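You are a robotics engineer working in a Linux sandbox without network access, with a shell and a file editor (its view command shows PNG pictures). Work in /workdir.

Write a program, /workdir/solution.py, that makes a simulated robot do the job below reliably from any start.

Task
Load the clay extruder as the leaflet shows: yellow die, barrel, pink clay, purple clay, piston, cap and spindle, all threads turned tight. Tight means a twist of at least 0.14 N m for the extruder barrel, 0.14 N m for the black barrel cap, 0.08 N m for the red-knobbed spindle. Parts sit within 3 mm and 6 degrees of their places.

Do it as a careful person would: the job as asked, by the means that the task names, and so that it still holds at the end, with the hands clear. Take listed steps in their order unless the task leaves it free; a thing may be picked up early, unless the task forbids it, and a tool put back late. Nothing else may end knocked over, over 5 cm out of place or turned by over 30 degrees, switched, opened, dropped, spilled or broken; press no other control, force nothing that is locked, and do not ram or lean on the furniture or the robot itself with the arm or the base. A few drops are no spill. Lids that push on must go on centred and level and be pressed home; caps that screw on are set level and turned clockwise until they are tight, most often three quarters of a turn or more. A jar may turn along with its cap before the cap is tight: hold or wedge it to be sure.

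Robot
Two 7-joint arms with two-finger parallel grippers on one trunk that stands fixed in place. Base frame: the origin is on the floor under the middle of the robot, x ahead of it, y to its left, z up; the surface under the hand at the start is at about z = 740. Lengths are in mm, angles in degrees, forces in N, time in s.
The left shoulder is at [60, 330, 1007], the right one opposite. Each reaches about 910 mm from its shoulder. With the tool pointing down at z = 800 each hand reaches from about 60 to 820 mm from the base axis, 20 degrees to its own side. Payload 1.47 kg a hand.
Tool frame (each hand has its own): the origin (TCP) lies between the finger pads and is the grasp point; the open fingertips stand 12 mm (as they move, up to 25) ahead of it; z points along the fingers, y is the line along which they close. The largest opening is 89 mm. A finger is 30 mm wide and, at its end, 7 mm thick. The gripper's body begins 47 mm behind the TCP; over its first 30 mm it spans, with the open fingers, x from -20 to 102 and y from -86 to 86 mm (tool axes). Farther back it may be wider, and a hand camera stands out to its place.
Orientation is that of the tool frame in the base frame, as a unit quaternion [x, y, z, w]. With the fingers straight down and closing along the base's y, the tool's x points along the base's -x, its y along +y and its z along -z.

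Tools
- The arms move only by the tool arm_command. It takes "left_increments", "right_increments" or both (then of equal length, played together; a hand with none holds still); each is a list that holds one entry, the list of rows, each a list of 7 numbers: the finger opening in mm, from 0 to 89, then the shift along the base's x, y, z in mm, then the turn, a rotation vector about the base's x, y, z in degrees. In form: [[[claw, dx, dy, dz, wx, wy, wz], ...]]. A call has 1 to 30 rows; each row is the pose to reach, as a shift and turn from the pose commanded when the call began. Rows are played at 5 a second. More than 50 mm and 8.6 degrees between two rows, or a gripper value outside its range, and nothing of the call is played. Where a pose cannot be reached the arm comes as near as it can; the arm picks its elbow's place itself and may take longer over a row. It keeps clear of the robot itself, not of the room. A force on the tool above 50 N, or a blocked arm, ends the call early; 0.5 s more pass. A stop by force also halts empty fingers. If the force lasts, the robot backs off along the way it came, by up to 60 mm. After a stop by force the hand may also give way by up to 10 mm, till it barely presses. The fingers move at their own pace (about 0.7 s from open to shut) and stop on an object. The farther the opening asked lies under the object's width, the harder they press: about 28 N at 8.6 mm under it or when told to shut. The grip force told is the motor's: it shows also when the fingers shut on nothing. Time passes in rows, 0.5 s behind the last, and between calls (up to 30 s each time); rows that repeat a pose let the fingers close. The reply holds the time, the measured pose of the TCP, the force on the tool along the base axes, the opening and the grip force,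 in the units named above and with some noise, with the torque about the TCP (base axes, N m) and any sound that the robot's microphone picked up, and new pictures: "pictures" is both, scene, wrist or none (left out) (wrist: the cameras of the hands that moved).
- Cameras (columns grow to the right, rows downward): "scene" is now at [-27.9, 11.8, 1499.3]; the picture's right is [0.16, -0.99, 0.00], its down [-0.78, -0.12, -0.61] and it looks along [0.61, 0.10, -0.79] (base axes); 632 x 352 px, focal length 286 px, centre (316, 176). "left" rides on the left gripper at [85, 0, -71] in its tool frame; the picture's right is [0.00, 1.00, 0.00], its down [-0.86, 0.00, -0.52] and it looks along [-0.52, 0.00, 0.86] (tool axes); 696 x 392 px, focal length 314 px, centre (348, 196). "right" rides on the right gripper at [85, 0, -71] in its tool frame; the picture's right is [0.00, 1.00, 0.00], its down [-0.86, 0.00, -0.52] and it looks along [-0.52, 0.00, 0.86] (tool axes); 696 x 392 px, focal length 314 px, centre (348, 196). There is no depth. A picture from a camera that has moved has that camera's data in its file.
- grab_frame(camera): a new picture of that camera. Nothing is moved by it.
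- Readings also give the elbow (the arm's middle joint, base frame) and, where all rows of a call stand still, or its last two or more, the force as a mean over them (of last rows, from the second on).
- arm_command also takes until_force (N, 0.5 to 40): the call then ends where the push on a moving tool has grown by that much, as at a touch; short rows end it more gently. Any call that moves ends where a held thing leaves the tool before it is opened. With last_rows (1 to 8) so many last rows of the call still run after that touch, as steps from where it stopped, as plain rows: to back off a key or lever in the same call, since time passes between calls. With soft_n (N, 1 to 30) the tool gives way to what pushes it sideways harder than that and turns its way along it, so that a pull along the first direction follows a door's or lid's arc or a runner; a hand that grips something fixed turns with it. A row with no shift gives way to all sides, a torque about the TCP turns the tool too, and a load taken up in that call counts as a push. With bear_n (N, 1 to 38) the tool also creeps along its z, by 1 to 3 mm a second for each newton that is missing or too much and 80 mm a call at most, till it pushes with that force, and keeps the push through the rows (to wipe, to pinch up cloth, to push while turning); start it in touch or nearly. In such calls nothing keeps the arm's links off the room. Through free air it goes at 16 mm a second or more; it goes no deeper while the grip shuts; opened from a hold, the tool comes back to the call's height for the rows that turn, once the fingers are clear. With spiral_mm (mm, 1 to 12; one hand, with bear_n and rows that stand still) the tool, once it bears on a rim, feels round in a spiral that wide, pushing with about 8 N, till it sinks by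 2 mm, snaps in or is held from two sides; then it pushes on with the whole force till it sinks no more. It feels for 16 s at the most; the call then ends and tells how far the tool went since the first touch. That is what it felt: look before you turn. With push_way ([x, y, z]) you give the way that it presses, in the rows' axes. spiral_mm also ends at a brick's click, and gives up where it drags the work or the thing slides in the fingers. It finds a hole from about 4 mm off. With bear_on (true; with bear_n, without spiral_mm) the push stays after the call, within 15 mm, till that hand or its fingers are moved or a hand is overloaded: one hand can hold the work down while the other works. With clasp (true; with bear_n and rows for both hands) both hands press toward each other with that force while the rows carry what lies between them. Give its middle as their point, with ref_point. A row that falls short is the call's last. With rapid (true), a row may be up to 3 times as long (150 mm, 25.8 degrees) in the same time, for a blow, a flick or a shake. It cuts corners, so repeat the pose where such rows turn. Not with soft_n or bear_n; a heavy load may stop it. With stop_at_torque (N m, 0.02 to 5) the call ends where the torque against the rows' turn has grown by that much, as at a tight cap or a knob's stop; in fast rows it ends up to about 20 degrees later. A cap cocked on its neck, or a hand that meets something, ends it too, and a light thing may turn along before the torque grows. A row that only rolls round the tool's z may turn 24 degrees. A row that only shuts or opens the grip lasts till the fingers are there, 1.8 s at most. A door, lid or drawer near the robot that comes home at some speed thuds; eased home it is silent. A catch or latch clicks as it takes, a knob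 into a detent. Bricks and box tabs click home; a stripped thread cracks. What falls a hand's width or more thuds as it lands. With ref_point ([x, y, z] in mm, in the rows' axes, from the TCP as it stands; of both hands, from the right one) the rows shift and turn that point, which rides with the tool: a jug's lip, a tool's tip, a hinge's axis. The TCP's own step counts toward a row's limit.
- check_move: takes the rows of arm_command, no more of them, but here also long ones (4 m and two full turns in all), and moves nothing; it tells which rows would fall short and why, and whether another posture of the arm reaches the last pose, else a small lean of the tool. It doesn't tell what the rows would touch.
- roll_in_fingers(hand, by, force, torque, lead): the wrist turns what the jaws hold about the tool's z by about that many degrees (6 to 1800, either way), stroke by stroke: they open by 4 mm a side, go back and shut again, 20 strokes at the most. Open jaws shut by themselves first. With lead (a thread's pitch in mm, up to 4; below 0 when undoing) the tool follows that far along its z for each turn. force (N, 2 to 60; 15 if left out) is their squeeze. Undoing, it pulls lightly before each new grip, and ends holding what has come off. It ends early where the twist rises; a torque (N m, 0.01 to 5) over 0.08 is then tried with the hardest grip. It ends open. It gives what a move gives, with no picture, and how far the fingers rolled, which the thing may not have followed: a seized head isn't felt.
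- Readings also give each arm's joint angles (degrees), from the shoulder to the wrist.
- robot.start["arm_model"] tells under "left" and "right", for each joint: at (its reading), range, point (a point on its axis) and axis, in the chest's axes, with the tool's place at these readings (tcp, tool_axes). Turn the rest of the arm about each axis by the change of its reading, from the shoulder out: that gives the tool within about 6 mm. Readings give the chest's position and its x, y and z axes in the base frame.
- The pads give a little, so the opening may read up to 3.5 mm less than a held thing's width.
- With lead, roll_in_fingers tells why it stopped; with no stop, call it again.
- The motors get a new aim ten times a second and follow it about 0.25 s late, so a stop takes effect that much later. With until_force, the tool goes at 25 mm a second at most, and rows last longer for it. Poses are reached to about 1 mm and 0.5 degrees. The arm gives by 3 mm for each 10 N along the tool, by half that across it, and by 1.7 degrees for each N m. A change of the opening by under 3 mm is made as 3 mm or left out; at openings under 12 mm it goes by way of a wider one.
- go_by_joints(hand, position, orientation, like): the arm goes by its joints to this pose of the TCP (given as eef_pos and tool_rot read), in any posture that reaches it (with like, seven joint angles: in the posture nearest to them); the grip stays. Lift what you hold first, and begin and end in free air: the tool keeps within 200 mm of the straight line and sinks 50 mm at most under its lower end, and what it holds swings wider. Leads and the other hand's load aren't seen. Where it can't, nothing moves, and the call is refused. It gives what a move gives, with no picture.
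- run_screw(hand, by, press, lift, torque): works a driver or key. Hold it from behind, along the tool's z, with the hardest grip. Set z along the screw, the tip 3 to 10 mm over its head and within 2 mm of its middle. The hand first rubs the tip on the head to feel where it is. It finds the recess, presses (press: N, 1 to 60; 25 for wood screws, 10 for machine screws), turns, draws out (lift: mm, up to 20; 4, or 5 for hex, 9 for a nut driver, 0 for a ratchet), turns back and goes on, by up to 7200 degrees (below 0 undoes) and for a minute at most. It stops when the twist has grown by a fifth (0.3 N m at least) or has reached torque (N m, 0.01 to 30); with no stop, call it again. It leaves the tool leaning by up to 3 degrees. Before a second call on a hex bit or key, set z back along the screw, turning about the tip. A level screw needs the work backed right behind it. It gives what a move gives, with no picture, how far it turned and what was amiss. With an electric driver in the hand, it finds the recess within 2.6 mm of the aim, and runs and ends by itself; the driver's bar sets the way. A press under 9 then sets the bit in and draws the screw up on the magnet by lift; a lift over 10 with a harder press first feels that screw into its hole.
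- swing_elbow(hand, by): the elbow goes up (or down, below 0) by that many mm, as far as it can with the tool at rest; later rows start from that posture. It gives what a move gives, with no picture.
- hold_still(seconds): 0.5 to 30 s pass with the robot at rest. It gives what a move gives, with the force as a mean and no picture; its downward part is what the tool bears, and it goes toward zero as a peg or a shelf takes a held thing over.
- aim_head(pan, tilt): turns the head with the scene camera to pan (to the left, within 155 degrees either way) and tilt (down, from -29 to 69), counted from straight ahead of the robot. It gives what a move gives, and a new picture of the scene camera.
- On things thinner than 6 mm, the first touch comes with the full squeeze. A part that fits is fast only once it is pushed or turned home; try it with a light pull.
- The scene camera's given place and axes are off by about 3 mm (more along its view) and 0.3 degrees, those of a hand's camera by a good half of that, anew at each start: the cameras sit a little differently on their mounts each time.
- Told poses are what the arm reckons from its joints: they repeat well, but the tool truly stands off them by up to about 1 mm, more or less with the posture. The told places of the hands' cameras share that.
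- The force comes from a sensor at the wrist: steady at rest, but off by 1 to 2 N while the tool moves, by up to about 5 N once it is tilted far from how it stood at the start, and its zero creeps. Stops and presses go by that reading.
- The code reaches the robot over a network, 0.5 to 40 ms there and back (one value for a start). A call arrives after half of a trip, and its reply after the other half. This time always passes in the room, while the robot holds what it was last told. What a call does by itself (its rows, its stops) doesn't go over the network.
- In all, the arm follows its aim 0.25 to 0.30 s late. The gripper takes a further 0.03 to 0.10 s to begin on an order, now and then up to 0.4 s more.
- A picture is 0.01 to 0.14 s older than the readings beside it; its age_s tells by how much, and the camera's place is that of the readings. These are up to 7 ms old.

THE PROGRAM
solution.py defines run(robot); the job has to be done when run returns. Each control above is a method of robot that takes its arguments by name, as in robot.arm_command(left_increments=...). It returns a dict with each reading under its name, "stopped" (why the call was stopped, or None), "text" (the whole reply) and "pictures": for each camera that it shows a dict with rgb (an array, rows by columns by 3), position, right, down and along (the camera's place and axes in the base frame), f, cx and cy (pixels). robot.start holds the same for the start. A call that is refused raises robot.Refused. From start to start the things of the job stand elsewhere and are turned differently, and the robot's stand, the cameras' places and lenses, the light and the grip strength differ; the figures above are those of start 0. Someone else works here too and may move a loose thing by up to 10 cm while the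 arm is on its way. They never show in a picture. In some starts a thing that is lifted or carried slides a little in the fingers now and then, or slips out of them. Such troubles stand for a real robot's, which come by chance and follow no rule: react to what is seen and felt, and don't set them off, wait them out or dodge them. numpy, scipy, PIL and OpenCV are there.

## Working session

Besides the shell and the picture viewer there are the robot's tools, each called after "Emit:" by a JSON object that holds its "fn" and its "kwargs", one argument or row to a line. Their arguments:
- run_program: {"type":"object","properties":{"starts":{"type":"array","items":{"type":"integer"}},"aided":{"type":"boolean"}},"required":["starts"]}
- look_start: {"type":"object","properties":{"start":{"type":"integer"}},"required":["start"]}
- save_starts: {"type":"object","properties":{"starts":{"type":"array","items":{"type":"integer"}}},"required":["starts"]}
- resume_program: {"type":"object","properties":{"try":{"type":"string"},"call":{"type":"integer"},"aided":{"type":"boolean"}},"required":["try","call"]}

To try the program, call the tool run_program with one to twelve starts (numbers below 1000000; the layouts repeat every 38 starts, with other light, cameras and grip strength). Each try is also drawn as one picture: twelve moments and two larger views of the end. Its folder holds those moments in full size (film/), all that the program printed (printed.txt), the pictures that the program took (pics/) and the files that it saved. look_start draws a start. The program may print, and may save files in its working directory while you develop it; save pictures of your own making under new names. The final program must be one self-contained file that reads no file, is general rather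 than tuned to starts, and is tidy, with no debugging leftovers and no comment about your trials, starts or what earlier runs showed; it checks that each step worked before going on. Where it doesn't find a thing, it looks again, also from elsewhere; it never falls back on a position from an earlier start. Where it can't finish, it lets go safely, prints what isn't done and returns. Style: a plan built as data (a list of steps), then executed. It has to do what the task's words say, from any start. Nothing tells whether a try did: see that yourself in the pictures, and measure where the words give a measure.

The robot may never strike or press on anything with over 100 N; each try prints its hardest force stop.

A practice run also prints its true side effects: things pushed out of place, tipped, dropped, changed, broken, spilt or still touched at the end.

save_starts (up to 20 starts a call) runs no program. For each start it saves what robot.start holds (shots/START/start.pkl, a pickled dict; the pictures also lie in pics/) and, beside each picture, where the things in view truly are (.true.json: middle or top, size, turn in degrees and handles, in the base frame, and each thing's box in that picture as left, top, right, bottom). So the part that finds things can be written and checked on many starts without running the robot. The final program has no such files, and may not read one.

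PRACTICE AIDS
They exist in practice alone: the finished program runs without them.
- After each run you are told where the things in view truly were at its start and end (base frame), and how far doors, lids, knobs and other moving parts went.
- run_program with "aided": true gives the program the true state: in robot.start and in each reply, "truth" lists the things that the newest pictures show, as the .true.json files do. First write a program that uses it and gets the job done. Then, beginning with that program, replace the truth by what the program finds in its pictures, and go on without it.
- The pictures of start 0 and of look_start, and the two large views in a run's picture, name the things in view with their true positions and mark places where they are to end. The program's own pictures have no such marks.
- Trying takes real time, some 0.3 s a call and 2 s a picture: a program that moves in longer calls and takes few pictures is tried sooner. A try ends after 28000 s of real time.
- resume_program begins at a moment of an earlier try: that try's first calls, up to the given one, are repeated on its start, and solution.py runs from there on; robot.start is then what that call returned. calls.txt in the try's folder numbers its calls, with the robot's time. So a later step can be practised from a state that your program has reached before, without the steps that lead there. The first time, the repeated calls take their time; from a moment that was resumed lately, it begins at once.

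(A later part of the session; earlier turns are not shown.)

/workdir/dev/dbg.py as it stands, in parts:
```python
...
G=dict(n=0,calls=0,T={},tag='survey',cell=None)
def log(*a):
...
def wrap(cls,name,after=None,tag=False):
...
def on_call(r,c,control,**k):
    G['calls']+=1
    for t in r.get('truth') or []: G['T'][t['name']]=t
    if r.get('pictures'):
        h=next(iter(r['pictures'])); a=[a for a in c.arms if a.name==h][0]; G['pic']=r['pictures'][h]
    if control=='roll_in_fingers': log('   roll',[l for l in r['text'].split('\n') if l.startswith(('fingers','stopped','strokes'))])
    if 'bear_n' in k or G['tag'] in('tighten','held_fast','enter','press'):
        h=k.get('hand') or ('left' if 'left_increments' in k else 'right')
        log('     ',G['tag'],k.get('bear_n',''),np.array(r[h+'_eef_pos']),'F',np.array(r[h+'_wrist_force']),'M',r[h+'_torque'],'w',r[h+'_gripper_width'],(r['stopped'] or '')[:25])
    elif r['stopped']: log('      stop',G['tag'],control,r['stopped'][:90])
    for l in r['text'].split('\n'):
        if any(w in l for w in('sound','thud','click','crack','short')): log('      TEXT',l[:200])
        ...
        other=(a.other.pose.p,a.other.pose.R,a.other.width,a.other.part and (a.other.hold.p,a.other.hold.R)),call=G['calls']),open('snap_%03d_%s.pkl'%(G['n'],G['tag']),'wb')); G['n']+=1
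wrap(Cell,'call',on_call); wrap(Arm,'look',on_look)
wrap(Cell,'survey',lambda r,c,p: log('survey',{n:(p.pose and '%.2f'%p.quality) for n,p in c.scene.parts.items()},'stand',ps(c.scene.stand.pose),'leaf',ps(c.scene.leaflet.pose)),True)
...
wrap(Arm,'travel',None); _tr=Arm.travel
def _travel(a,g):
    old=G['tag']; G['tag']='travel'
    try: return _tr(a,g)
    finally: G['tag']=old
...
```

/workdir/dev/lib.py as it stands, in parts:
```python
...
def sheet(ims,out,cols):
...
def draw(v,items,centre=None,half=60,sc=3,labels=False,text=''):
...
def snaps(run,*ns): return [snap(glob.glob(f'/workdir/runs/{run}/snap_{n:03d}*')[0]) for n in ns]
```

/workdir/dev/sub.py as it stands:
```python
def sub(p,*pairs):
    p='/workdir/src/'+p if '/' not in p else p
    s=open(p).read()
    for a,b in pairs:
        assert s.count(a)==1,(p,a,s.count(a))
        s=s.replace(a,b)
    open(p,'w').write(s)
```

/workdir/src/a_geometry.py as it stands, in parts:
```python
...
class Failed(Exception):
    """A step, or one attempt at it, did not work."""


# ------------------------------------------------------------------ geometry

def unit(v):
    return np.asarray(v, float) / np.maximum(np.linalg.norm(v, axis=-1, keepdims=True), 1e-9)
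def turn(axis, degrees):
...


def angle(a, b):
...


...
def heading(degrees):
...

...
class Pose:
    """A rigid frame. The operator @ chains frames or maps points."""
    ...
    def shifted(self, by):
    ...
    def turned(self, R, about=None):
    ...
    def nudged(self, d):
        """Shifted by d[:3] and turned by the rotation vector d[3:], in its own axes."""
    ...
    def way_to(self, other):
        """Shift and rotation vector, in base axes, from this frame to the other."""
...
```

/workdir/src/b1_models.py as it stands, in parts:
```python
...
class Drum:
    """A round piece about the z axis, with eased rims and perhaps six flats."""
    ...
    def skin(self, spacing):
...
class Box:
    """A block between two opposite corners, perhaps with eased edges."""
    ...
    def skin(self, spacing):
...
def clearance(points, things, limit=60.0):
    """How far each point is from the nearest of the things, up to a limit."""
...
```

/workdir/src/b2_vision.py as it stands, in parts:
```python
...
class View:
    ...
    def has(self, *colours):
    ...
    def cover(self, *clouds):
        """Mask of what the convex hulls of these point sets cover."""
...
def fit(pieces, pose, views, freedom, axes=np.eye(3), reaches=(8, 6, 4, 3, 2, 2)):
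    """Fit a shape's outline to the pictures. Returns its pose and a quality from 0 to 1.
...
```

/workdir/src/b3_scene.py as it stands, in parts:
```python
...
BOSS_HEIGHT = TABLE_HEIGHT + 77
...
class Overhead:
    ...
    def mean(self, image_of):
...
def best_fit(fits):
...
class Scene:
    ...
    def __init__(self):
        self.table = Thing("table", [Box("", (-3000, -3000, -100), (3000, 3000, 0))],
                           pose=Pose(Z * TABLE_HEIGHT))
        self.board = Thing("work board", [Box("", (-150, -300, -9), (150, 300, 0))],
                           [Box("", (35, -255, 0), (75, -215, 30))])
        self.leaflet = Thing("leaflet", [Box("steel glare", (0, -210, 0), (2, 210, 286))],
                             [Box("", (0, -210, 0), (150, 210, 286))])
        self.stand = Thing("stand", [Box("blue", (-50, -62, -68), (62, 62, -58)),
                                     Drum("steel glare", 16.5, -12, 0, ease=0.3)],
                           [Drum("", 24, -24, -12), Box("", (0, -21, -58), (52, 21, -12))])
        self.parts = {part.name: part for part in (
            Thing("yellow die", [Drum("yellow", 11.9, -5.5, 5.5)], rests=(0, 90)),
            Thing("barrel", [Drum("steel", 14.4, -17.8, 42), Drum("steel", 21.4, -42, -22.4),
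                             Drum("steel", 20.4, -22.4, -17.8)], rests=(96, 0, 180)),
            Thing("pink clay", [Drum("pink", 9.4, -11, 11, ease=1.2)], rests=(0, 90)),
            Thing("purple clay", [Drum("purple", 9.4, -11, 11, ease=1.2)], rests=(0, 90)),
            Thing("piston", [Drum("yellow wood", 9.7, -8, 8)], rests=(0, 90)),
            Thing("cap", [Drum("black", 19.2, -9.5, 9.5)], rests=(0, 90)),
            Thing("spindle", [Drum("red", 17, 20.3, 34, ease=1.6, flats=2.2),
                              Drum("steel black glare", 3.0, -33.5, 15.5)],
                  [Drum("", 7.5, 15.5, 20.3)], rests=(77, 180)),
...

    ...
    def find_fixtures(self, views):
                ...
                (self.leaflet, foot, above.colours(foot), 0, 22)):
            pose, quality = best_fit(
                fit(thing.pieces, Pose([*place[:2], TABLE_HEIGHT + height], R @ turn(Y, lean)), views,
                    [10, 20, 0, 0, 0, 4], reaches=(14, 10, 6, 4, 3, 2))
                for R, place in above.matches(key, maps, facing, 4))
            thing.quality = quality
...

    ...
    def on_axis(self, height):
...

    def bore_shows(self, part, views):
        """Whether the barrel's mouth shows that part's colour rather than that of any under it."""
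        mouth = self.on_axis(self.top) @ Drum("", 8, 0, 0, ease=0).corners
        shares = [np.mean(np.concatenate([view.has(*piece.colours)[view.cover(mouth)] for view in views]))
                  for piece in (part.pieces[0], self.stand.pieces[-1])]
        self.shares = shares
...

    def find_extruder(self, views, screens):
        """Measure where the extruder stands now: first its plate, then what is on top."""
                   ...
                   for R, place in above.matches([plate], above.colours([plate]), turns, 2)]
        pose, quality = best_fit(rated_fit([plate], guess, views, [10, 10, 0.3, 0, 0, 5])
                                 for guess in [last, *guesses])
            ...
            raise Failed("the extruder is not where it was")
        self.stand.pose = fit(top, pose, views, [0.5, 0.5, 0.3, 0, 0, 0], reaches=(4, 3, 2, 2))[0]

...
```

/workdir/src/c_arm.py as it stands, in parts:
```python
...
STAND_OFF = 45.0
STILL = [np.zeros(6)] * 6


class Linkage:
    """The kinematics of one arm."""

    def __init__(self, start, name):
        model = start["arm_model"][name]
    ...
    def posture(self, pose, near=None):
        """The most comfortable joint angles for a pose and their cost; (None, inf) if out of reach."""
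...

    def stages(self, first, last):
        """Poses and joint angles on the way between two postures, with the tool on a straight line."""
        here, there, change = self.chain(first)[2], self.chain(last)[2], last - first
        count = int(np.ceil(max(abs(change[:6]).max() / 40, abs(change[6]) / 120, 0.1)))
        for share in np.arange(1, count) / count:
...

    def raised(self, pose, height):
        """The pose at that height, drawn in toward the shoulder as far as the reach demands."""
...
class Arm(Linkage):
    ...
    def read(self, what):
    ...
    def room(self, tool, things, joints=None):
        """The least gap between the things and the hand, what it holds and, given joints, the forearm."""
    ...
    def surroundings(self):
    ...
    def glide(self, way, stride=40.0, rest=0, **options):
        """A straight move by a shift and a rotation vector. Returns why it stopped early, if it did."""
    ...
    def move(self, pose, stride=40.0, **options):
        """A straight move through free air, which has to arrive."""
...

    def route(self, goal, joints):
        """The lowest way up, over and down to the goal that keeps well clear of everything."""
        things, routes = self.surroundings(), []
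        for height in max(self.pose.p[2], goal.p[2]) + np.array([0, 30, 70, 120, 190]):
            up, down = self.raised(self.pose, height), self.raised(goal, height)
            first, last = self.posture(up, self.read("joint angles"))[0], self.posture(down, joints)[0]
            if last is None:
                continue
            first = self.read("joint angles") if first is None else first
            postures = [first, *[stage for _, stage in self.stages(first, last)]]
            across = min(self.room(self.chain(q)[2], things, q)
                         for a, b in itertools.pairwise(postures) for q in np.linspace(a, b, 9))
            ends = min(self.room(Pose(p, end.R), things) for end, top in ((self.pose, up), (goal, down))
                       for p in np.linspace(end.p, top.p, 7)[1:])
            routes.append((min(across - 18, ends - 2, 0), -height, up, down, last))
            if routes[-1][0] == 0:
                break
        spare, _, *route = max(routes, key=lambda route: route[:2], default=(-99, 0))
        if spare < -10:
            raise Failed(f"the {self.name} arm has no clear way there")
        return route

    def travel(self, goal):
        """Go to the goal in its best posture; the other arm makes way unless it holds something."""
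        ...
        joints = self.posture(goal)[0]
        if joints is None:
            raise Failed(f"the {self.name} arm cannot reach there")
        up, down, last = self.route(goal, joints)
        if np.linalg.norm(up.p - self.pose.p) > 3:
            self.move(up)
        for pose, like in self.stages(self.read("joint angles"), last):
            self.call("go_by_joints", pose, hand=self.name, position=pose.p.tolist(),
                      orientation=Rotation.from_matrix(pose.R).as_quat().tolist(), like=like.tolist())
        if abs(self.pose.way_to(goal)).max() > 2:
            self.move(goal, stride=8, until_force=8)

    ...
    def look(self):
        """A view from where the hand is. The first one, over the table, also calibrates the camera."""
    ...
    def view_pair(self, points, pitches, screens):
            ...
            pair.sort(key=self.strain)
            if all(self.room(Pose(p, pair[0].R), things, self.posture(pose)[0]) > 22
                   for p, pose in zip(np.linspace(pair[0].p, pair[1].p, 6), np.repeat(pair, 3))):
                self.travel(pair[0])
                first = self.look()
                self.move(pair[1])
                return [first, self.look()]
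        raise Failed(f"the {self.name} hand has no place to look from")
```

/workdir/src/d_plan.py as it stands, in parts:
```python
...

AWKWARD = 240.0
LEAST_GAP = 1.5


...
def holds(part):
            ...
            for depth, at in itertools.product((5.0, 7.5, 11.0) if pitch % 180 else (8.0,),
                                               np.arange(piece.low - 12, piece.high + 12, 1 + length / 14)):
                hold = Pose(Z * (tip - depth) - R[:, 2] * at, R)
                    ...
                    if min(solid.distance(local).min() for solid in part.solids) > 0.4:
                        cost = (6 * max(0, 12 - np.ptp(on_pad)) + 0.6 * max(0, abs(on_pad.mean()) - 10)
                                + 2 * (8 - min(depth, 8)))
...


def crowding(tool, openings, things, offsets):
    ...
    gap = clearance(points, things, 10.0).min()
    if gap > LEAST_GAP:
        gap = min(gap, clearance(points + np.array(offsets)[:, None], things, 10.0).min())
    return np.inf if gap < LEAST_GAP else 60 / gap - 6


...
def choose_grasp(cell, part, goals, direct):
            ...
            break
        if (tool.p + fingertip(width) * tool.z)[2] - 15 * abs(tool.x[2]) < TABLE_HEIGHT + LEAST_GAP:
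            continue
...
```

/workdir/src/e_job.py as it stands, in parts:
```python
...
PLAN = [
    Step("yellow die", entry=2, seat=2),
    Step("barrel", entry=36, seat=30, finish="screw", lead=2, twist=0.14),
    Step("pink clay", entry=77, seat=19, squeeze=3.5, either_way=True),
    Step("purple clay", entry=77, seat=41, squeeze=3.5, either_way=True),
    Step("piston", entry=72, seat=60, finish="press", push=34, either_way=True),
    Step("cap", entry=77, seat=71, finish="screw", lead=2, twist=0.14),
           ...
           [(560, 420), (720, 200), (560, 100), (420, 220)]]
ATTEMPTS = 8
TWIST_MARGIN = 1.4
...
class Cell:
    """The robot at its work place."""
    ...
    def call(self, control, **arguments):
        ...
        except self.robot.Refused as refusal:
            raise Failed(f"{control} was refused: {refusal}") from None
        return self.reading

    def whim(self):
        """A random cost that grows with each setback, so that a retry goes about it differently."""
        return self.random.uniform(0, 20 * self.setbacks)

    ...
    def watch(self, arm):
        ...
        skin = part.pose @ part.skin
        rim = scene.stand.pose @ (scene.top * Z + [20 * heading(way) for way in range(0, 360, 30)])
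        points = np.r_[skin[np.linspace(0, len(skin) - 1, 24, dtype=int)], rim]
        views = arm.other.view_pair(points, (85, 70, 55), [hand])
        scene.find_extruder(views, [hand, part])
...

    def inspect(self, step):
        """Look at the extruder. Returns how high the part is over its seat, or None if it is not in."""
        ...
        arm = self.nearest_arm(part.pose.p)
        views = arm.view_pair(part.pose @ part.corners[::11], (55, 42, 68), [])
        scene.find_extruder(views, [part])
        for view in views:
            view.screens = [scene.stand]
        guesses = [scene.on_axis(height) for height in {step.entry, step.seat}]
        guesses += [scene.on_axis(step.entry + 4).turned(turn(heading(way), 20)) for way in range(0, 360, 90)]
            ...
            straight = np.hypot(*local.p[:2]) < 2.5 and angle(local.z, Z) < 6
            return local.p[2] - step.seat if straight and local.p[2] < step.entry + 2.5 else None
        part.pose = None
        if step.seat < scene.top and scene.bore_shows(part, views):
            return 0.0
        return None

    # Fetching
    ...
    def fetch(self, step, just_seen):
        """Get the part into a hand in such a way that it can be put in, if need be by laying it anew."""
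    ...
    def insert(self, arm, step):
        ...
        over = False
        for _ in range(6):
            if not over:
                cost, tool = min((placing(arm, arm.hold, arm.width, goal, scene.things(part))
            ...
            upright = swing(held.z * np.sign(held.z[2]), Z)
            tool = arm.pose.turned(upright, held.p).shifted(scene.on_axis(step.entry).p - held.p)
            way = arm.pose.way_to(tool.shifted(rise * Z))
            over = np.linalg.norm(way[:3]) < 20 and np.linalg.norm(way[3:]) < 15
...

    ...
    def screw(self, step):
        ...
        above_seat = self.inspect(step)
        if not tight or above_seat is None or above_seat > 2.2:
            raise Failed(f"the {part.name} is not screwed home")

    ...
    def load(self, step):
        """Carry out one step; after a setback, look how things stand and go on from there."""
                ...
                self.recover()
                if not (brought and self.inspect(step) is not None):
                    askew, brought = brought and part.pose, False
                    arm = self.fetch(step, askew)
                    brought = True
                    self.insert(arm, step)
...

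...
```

```bash
cd /workdir && cat > dev/e17.py <<'E'

np.set_printoptions(precision=2, suppress=True, linewidth=200)
def run(robot):
    t=robot.start['time']
    def go(op,rows,**k):
        r=robot.arm_command(left_increments=[[[float(op),*map(float,x)] for x in rows]],**k); return r
    def say(tag,r):
        print(tag,np.array(r['left_eef_pos']),'F',r['left_wrist_force'],'M',r['left_torque'],'w',r['left_gripper_width'],r['left_grip_force'],r['stopped'],[l for l in r['text'].split('\n') if 'sound' in l or 'crack' in l or 'heard' in l],
              [(x['centre'],x['yaw'],x['tilt']) for x in r.get('truth') or [] if x['name'] in N and r.get('pictures')])
    if t<600 or t>1500:
        N=('extruder barrel','extruder stand') if t<600 else ('black barrel cap','red-knobbed spindle','extruder barrel')
        for k in range(16):
            r=go(0,[[0,0,0,0,0,-2.5]]+[[0,0,0,0,0,-5]]*4,pictures='wrist' if k%3==0 else 'none'); say(5*k+5,r)
            if r['left_torque'][2]>0.9: break
    else:
        N=('brass piston',)
        say('start',robot.start)
        for k in range(6):
            r=go(0,[[0,0,4,0,0,0],[0,0,8,0,0,0]],pictures='wrist'); say(8*k+8,r)
E
./mk dev/e17.py
```

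```text
1486 solution.py
```

Emit:
{"fn": "resume_program", "kwargs": {
  "try": "029_start75",
  "call": 211,
  "aided": true
}}

```text
start 75: the program ran to its end; ended at 519 s after 16 calls; force stops 0; side effects: barrel is still touched; picture: runs/030_start75/film.png
truly, at the start (base frame, mm): yellow hair die middle [575.0, 216.0, 754.0], turned 58.0 degrees; pink clay slug middle [527.0, 6.0, 760.0], turned 91.0 degrees; purple clay slug middle [498.0, 168.0, 760.0], turned -104.0 degrees; brass piston middle [462.0, -154.0, 757.0], turned -100.0 degrees; extruder barrel middle [715.0, -66.0, 768.0], turned 112.0 degrees; black barrel cap middle [467.0, 286.0, 758.0], turned 116.0 degrees; red-knobbed spindle middle [627.0, -168.0, 760.0], turned -37.0 degrees; extruder stand middle [581.0, 100.0, 783.0], turned -90.0 degrees; brown work board middle [595.0, 100.0, 759.0], turned -90.0 degrees; green rope die middle [640.0, 255.0, 754.0], turned -90.0 degrees; red ribbon die middle [695.0, 285.0, 754.0], turned -90.0 degrees
truly, at the end (base frame, mm): pink clay slug middle [527.0, 6.0, 760.0], turned 91.0 degrees; purple clay slug middle [498.0, 168.0, 760.0], turned -104.0 degrees; brass piston middle [462.0, -154.0, 757.0], turned -100.0 degrees; extruder barrel middle [575.0, 101.0, 847.0], turned -173.0 degrees; black barrel cap middle [467.0, 286.0, 758.0], turned 116.0 degrees; red-knobbed spindle middle [627.0, -168.0, 760.0], turned -36.0 degrees; extruder stand middle [581.0, 101.0, 783.0], turned -90.0 degrees; brown work board middle [595.0, 100.0, 759.0], turned -90.0 degrees; green rope die middle [640.0, 255.0, 754.0], turned -90.0 degrees; red ribbon die middle [695.0, 285.0, 754.0], turned -90.0 degrees;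 extruder leaflet middle [886.0, 74.0, 873.0], turned -89.0 degrees
5 [575.3 101.3 891.1] F [0.3, -0.1, 0.3] M [0.02, 0.02, 0.21] w 28.4 24.3 None [] [([575.0, 100.0, 847.0], -172.0, 0), ([581.0, 100.0, 783.0], -90.0, 0)]
10 [575.6 101.8 891.1] F [0.4, -0.3, 0.3] M [0.06, -0.06, 0.24] w 28.4 24.0 None [] []
15 [575.2 100.5 891. ] F [-0.3, -0.2, 0.4] M [-0.02, -0.09, 0.06] w 28.8 23.6 None [] []
20 [575.5 101.  891. ] F [0.6, 0.1, 0.6] M [0.02, -0.03, 0.11] w 28.8 23.5 None [] [([575.0, 100.0, 847.0], -173.0, 0), ([581.0, 100.0, 783.0], -90.0, 0)]
25 [575.3 100.6 891. ] F [-0.5, -0.2, 0.4] M [-0.01, -0.04, 0.04] w 28.8 23.8 None [] []
30 [575.6 101.3 891.4] F [2.4, -1.0, 0.5] M [0.09, -0.06, 0.1] w 28.4 24.2 None [] []
35 [576.6 102.  891.4] F [3.1, -0.3, 0.5] M [0.0, -0.06, 0.3] w 28.8 24.3 None [] [([575.0, 100.0, 847.0], -173.0, 0), ([581.0, 100.0, 783.0], -90.0, 0)]
40 [575.7 101.  891.4] F [2.6, -0.7, 0.6] M [0.07, -0.04, 0.16] w 28.8 23.8 None [] []
45 [574.8 100.6 891.4] F [-1.8, -0.6, 0.8] M [0.05, -0.03, 0.08] w 28.8 23.9 None [] []
50 [575.9 100.9 891.3] F [2.4, -0.7, 0.6] M [0.01, 0.0, 0.08] w 28.4 23.8 None [] [([575.0, 100.0, 847.0], -173.0, 0), ([581.0, 100.0, 783.0], -90.0, 0)]
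55 [574.9 100.3 891.4] F [-1.4, -0.4, 0.9] M [-0.04, 0.04, 0.18] w 28.4 24.1 None [] []
60 [575.5 100.6 891.3] F [1.5, -0.9, 0.5] M [-0.01, -0.02, 0.17] w 28.8 23.9 None [] []
65 [575.3 100.5 891.3] F [0.5, -1.0, 0.5] M [0.08, -0.01, 0.13] w 28.8 24.1 None [] [([575.0, 100.0, 847.0], -173.0, 0), ([581.0, 100.0, 783.0], -90.0, 0)]
70 [574.5 100.6 891.5] F [-0.5, -2.7, 0.4] M [0.0, 0.01, 0.07] w 28.8 23.9 None [] []
75 [575.8 100.6 891.2] F [1.9, -1.9, 0.4] M [-0.01, 0.01, 0.18] w 28.4 24.0 None [] []
80 [574.9 100.6 891.2] F [-1.4, -2.7, 0.8] M [0.02, -0.02, 0.22] w 28.8 23.9 None [] [([575.0, 101.0, 847.0], -173.0, 0), ([581.0, 101.0, 783.0], -90.0, 0)]
```

Emit:
{"fn": "resume_program", "kwargs": {
  "try": "029_start75",
  "call": 515,
  "aided": true
}}

```text
start 75: the program ran to its end; ended at 1117 s after 6 calls; force stops 0; side effects: none; picture: runs/031_start75/film.png
truly, at the start (base frame, mm): yellow hair die middle [575.0, 216.0, 754.0], turned 58.0 degrees; pink clay slug middle [527.0, 6.0, 760.0], turned 91.0 degrees; purple clay slug middle [498.0, 168.0, 760.0], turned -104.0 degrees; brass piston middle [462.0, -154.0, 757.0], turned -100.0 degrees; extruder barrel middle [715.0, -66.0, 768.0], turned 112.0 degrees; black barrel cap middle [467.0, 286.0, 758.0], turned 116.0 degrees; red-knobbed spindle middle [627.0, -168.0, 760.0], turned -37.0 degrees; extruder stand middle [581.0, 100.0, 783.0], turned -90.0 degrees; brown work board middle [595.0, 100.0, 759.0], turned -90.0 degrees; green rope die middle [640.0, 255.0, 754.0], turned -90.0 degrees; red ribbon die middle [695.0, 285.0, 754.0], turned -90.0 degrees
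truly, at the end (base frame, mm): brass piston middle [517.0, -62.0, 759.0], turned -159.0 degrees; extruder barrel middle [575.0, 100.0, 847.0], turned -167.0 degrees; black barrel cap middle [467.0, 286.0, 758.0], turned 116.0 degrees; red-knobbed spindle middle [627.0, -168.0, 760.0], turned -36.0 degrees; extruder stand middle [581.0, 100.0, 783.0], turned -90.0 degrees; brown work board middle [595.0, 100.0, 759.0], turned -90.0 degrees; extruder leaflet middle [886.0, 74.0, 873.0], turned -89.0 degrees
start [564.9 -40.4 783.9] F [0.0, 0.0, 0.2] M [0.01, -0.02, -0.02] w 0.0 19.6 None [] []
8 [564.6 -40.3 791.6] F [-0.3, 0.2, 0.4] M [-0.01, -0.06, -0.02] w 0.0 19.4 None [] [([517.0, -62.0, 759.0], -159.0, 90)]
16 [565.3 -40.5 800.7] F [-0.4, 0.1, 0.5] M [-0.01, -0.08, -0.03] w 0.0 19.7 None [] [([517.0, -62.0, 759.0], -159.0, 90)]
24 [564.9 -40.3 808.2] F [-0.1, 0.5, 0.1] M [-0.08, -0.02, -0.02] w 0.0 19.3 None [] [([517.0, -62.0, 759.0], -159.0, 90)]
32 [564.9 -40.4 816.5] F [-0.2, 0.1, 0.4] M [0.0, -0.04, -0.02] w 0.0 19.9 None [] [([517.0, -62.0, 759.0], -159.0, 90)]
40 [564.9 -40.3 824.6] F [-0.4, 0.1, 0.0] M [0.0, -0.08, -0.02] w 0.0 19.4 None [] [([517.0, -62.0, 759.0], -159.0, 90)]
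48 [565.  -40.4 832.1] F [-0.3, 0.2, 0.1] M [-0.03, -0.05, -0.02] w 0.0 19.7 None [] [([517.0, -62.0, 759.0], -159.0, 90)]
```

```bash
cd /workdir && ls runs/031_start75 runs/031_start75/film; tail -12 runs/031_start75/calls.txt; python3 - <<'E'
exec(open('dev/lib.py').read())
ims=[]
for v in snaps('029_start75',69,79,82,85,88,89):
    p=v.S.parts['piston']; ims.append(draw(v,[(p.pieces,p.pose)],half=70,sc=3))
sheet(ims,'v/a.png',3)
E
```

```text
runs/031_start75:
calls.txt
film
film.png
pics
printed.txt
solution.py

runs/031_start75/film:
00_493s.png
01_521s.png
02_579s.png
03_610s.png
04_679s.png
05_715s.png
06_794s.png
07_837s.png
08_931s.png
09_980s.png
10_1088s.png
11_1117s.png
510 1094.0 s go_by_joints
511 1096.2 s go_by_joints
512 1104.8 s arm_command
513 1105.6 s arm_command
514 1108.8 s arm_command
515 1110.8 s arm_command
516 1111.7 s arm_command
517 1112.7 s arm_command
518 1113.7 s arm_command
519 1114.7 s arm_command
520 1115.7 s arm_command
521 1116.7 s arm_command
```

View /workdir/v/a.png

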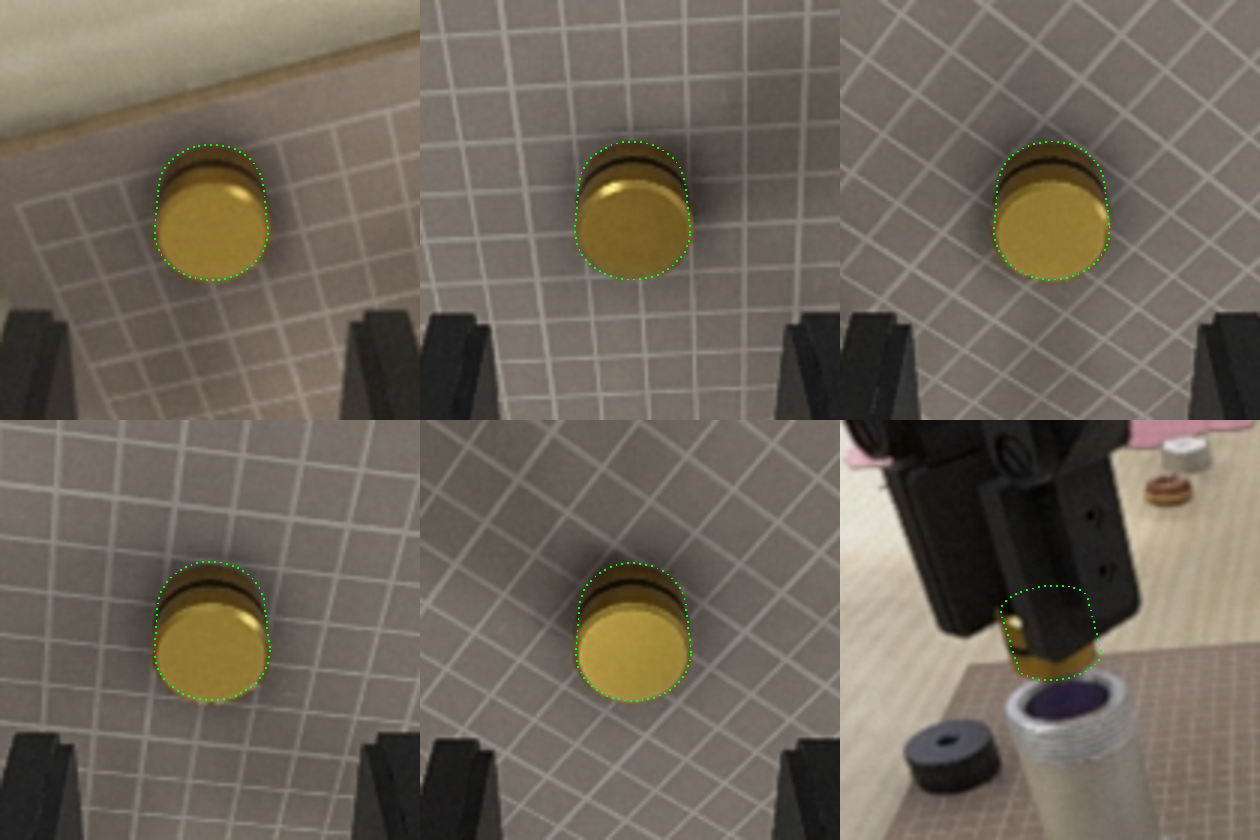

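```bash
cd /workdir && python3 - <<'E'
exec(open('/workdir/dev/sub.py').read())
sub('a_geometry.py',
('''    """A step, or one attempt at it, did not work."""
''','''    """A step, or one attempt at it, did not work."""


class Refusal(Failed):
    """The robot would not carry out a call."""
'''))
sub('b3_scene.py',
('Box("blue", (-50, -62, -68), (62, 62, -58)),','Box("blue", (-50, -62, -65.5), (62, 62, -58), ease=1.3),'),
("[0.5, 0.5, 0.3, 0, 0, 0]","[1, 1, 0.2, 0, 0, 0]"),
("views, [10, 10, 0.3, 0, 0, 5])","views, [10, 10, 0, 0, 0, 5])"),
('''    def bore_shows(self, part, views):
        """Whether the barrel's mouth shows that part's colour rather than that of any under it."""
        mouth = self.on_axis(self.top) @ Drum("", 8, 0, 0, ease=0).corners
        shares = [np.mean(np.concatenate([view.has(*piece.colours)[view.cover(mouth)] for view in views]))
''','''    def rim(self, radius):
        """A circle round the axis, level with the extruder's top."""
        return self.on_axis(self.top) @ [radius * heading(way) for way in range(0, 360, 20)]

    def bore_shows(self, part, views):
        """Whether the shiny bore mirrors that part's colour rather than that of the part before it."""
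        shares = [np.concatenate([view.has(*piece.colours)[view.cover(self.rim(8))] for view in views]).mean()
'''))
sub('c_arm.py',
('''    def route(self, goal, joints):
        """The lowest way up, over and down to the goal that keeps well clear of everything."""
        things, routes = self.surroundings(), []
        for height in max(self.pose.p[2], goal.p[2]) + np.array([0, 30, 70, 120, 190]):
            up, down = self.raised(self.pose, height), self.raised(goal, height)
            first, last = self.posture(up, self.read("joint angles"))[0], self.posture(down, joints)[0]
            if last is None:
                continue
            first = self.read("joint angles") if first is None else first
''','''    def route(self, goal, joints, rise=0):
        """The first way out, across and in to the goal that keeps well clear, else the clearest, if any."""
        things, now, routes = self.surroundings(), self.read("joint angles"), []
        top = max(self.pose.p[2], goal.p[2])
        for back, level, extra in DETOURS:
            up, down = (self.raised(end.shifted(-back * end.z), (top if level else end.p[2]) + extra + rise)
                        for end in (self.pose, goal))
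            first = now if np.linalg.norm(up.p - self.pose.p) < 3 else self.posture(up, now)[0]
            last = self.posture(down, joints)[0]
            if first is None or last is None:
                continue
'''),
('''for end, top in ((self.pose, up), (goal, down))
                       for p in np.linspace(end.p, top.p, 7)[1:])
            routes.append((min(across - 18, ends - 2, 0), -height, up, down, last))
            if routes[-1][0] == 0:
                break
        spare, _, *route = max(routes, key=lambda route: route[:2], default=(-99, 0))
        if spare < -10:
            raise Failed(f"the {self.name} arm has no clear way there")
        return route

    def travel(self, goal):''','''for end, via in ((self.pose, up), (goal, down))
                       for p in np.linspace(end.p, via.p, 7)[1:])
            routes.append((min(across - 18, 4 * (ends - 2), 0), up, last))
            if routes[-1][0] == 0:
                break
        spare, *route = max(routes, key=lambda route: route[0], default=[-np.inf])
        return route if spare > -12 else None

    def travel(self, goal, rise=0):'''),
('''        if joints is None:
            raise Failed(f"the {self.name} arm cannot reach there")
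        up, down, last = self.route(goal, joints)
        if np.linalg.norm(up.p - self.pose.p) > 3:
            self.move(up)
        for pose, like in self.stages(self.read("joint angles"), last):
            self.call("go_by_joints", pose, hand=self.name, position=pose.p.tolist(),
                      orientation=Rotation.from_matrix(pose.R).as_quat().tolist(), like=like.tolist())
''','''        route = None if joints is None else self.route(goal, joints, rise)
        if not route:
            raise Failed(f"the {self.name} arm has no clear way there")
        up, last = route
        if np.linalg.norm(up.p - self.pose.p) >= 3:
            self.move(up)
        try:
            for pose, like in self.stages(self.read("joint angles"), last, 1 + rise // 40):
                self.call("go_by_joints", pose, hand=self.name, position=pose.p.tolist(),
                          orientation=Rotation.from_matrix(pose.R).as_quat().tolist(), like=like.tolist())
        except Refusal:
            if rise > 60:
                raise
            return self.travel(goal, rise + 40)
'''),
("def stages(self, first, last):","def stages(self, first, last, fineness=1):"),
("count = int(np.ceil(max(abs(change[:6]).max() / 40, abs(change[6]) / 120, 0.1)))","count = int(np.ceil(fineness * max(abs(change[:6]).max() / 40, abs(change[6]) / 120, 0.1)))"),
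('''            if all(self.room(Pose(p, pair[0].R), things, self.posture(pose)[0]) > 22
                   for p, pose in zip(np.linspace(pair[0].p, pair[1].p, 6), np.repeat(pair, 3))):
                self.travel(pair[0])
                first = self.look()
                self.move(pair[1])
                return [first, self.look()]
''','''            first = self.posture(pair[0])[0]
            second = self.posture(pair[1], first)[0]
            sweep = zip(np.linspace(pair[0].p, pair[1].p, 6), np.linspace(first, second, 6))
            if (abs(second - first).max() < 70 and all(self.room(Pose(p, pair[0].R), things, q) > 28 for p, q in sweep)
                    and self.route(pair[0], first)):
                self.travel(pair[0])
                view = self.look()
                self.glide(self.aim.way_to(pair[1]))
                return [view, self.look()]
'''),
("STILL = [np.zeros(6)] * 6\n",'''STILL = [np.zeros(6)] * 6

# Ways to leave a pose and to come to one: how far back along the tool, whether up to the height
# of the higher end, and how much higher.
DETOURS = [(0, True, 0), (0, True, 30), (0, True, 70), (70, True, 30), (0, True, 120), (70, False, 0),
           (0, False, 40), (140, False, 0), (70, False, 60), (0, True, 190)]
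'''))
sub('d_plan.py',
("AWKWARD = 240.0","AWKWARD = 300.0"),
("cost = (6 * max(0, 12 - np.ptp(on_pad)) + 0.6","cost = (max(0, 14 - np.ptp(on_pad)) ** 2 + 0.6"),
("1 + length / 14)","length / 12 if pitch % 180 else length / 20)"),
('''    if gap > LEAST_GAP:
        gap = min(gap, clearance(points + np.array(offsets)[:, None], things, 10.0).min())
    return np.inf if gap < LEAST_GAP else 60 / gap - 6
''','''    if gap > -1:
        gap = min(gap, clearance(points + np.array(offsets)[:, None], things, 10.0).min())
    return np.interp(gap, [-1, 0.5, 1.5, 2.5, 5, 10], [600, 150, 34, 18, 6, 0], left=np.inf)
'''),
("LEAST_GAP = 1.5\n",""),("TABLE_HEIGHT + LEAST_GAP","TABLE_HEIGHT + 1"))
sub('e_job.py',
('raise Failed(f"{control} was refused','raise Refusal(f"{control} was refused'),
('"yellow die", entry=2,','"yellow die", entry=3.2,'),
('entry=72, seat=60','entry=74, seat=60'),
("ATTEMPTS = 8","ATTEMPTS = 12"),
("20 * self.setbacks","15 * self.setbacks"),
('''        rim = scene.stand.pose @ (scene.top * Z + [20 * heading(way) for way in range(0, 360, 30)])
        points = np.r_[skin[np.linspace(0, len(skin) - 1, 24, dtype=int)], rim]
''','''        points = np.r_[skin[np.linspace(0, len(skin) - 1, 24, dtype=int)], scene.rim(20)]
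'''),
('''        pose, quality = best_fit(
            fit(part.pieces, part.pose.nudged([0, 0, 0, *(arm.hold.R.T @ Y * tip)]), views,
                [3, 1, 3, 0.3, 0.5 + abs(tip) / 3, 0.3], axes=arm.pose.R) for tip in (0, -8, 8))
''','''        fits = []
        for sag, tip in ((0, 0), (6, 0), (12, 0), (0, -7), (0, 7), (4, -18), (4, 18)):
            guess = part.pose.turned(turn(arm.pose.y, tip), arm.pose @ (18 * Z)).shifted(-sag * Z)
            pose, quality = fit(part.pieces, guess, views, [3, 1, 3, 0.3, 0.5 + abs(tip) / 3, 0.3], axes=arm.pose.R)
            fits.append((pose, quality - 0.04 * bool(sag or tip)))
        pose, quality = best_fit(fits)
'''),
('''(55, 42, 68), [])
        scene.find_extruder(views, [part])
        for view in views:
            view.screens = [scene.stand]
''','''(66, 54, 78), [])
        scene.find_extruder(views, [part])
        sinks = step.seat < scene.top
        for view in views:
            view.screens = [scene.stand]
            view.hand |= view.cover(scene.rim(11)) & sinks
'''),
('''local.p[2] < step.entry + 2.5 else None
        part.pose = None
        if step.seat < scene.top and scene.bore_shows(part, views):
            return 0.0
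        return None
''','''local.p[2] < step.entry + 2.8 else None
        part.pose = scene.on_axis(step.seat) if sinks and scene.bore_shows(part, views) else None
        return 0.0 if part.pose else None
'''),
('''        for _ in range(6):
            if not over:''','''        for tries in range(8):
            if not over:'''),
('''            tool = arm.pose.turned(upright, held.p).shifted(scene.on_axis(step.entry).p - held.p)
''','''            target = scene.on_axis(step.entry).p + 0.45 * np.sqrt(tries) * heading(137 * tries)
            tool = arm.pose.turned(upright, held.p).shifted(target - held.p)
'''),
("above_seat > 2.2","above_seat > 3"),
('''                if not (brought and self.inspect(step) is not None):
                    askew, brought = brought and part.pose, False
                    arm = self.fetch(step, askew)
''','''                brought = brought and (not part.pose or part.pose.p[2] > BOSS_HEIGHT - 10)
                if not brought or self.inspect(step) is None:
                    arm = self.fetch(step, just_seen=brought and part.pose)
'''))
sub('/workdir/dev/dbg.py',
("wrap(Cell,'call',on_call);",'''_call=Cell.call
def _c(c,control,**k):
    try: return _call(c,control,**k)
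    except Refusal as e:
        log('REFUSED',e,k,c.reading[k.get('hand','left')+'_joint angles'],c.reading[k.get('hand','left')+'_eef_pos']); raise
Cell.call=_c
wrap(Cell,'call',on_call);'''),
("def _travel(a,g):","def _travel(a,*g):"),("return _tr(a,g)","return _tr(a,*g)"),
("G['tag'] in('tighten','held_fast','enter','press')","G['tag'] in('held_fast','enter','press') or G['tag']=='tighten' and r[('left' if 'left_increments' in k else 'right')+'_grip_force']>5"))
E
./mk dev/dbg.py; OMP_NUM_THREADS=1 timeout 500 python3 dev/p1.py 37 4 9; python3 - <<'E'
exec(open('dev/lib.py').read())
for n,k in (((38,39),2),((63,64),3),((65,66),3),((91,92),4),((43,44),3),((18,19),0),((29,30),1),((31,32),1),((98,99),5),((116,117),6)):
    vs=snaps('029_start75',*n); c=Cell(type('R',(),{'start':pickle.load(open('shots/37/start.pkl','rb'))})); c.scene=vs[0].S
    for a in c.arms: a.view_pair=lambda *x: vs
    r=c.inspect(PLAN[k]); p=c.scene.parts[PLAN[k].part].pose
    print(n,PLAN[k].part,r,p and (p.p,angle(p.z,Z)),c.scene.__dict__.get('shares'))
E
```

```text
1587 solution.py
== 37
   yellow die l c140 lean0 pit0 w24 o16 h[ 0. 24.] 6.5s
   barrel r c88 lean21 pit75 w29 o16 h[ 0. 17.] 1.8s
   pink clay l c50 lean0 pit0 w19 o16 h[ 0. 24.] 3.8s
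   purple clay l c40 lean0 pit0 w19 o16 h[ 0. 24.] 3.0s
   piston r c117 lean0 pit0 w19 o16 h[ 0. 25.] 5.9s
   cap l c31 lean0 pit0 w38 o16 h[ 0. 20.] 4.1s
   spindle r c89 lean2 pit75 w8 o16 h[ 8. 17.] 4.2s
== 4
   yellow die l c142 lean0 pit0 w24 o16 h[ 0. 24.] 6.7s
   barrel l c79 lean21 pit75 w29 o16 h[ 0. 17.] 1.6s
   pink clay l c41 lean0 pit0 w19 o16 h[ 0. 24.] 3.2s
   purple clay r c60 lean0 pit0 w19 o16 h[ 0. 24.] 4.4s
   piston l c162 lean0 pit90 w19 o16 h[16. 20.] 8.6s
   cap l c33 lean0 pit0 w38 o16 h[ 0. 20.] 4.9s
   spindle r c86 lean8 pit75 w34 o16 h[-19.  22.] 4.0s
== 9
   yellow die l c231 lean19 pit60 w24 o16 h[15. 23.] 6.5s
   barrel r c157 lean16 pit90 w29 o16 h[10. 20.] 2.0s
   pink clay r c49 lean0 pit0 w19 o16 h[ 0. 24.] 4.3s
   purple clay r c41 lean0 pit0 w19 o16 h[ 0. 24.] 3.1s
   piston r c104 lean0 pit0 w19 o16 h[ 0. 25.] 3.3s
   cap l c45 lean0 pit0 w38 o16 h[ 0. 20.] 8.1s
   spindle r c73 lean2 pit75 w8 o16 h[ 5. 19.] 2.2s
(38, 39) pink clay 0.0 (array([575.39, 100.78, 836.04]), 6.830189170012755e-06) [np.float64(1.0), np.float64(0.0)]
(63, 64) purple clay 0.0 (array([574.48, 100.6 , 858.07]), 0.0) [np.float64(1.0), np.float64(0.0)]
(65, 66) purple clay 0.0 (array([575.  , 100.91, 858.06]), 1.7075472925031877e-06) [np.float64(1.0), np.float64(0.0)]
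(91, 92) piston 10.424083035460967 (array([574.95, 101.19, 887.5 ]), 1.695939316743258) None
(43, 44) purple clay None None [np.float64(0.0), np.float64(1.0)]
(18, 19) yellow die 0.8178821859024765 (array([574.47,  99.94, 819.82]), 1.3713099042076209) None
(29, 30) barrel 7.1714147894224425 (array([574.83, 100.7 , 854.17]), 0.24999454116290132) None
(31, 32) barrel 1.5085230028673777 (array([574.8 , 100.64, 848.51]), 0.42173296416879796) None
(98, 99) cap 6.828448466148188 (array([574.65, 100.27, 894.86]), 1.5127656041124198) None
(116, 117) spindle 9.569365002754239 (array([575.65,  99.96, 929.57]), 1.6710656609747285) None
```

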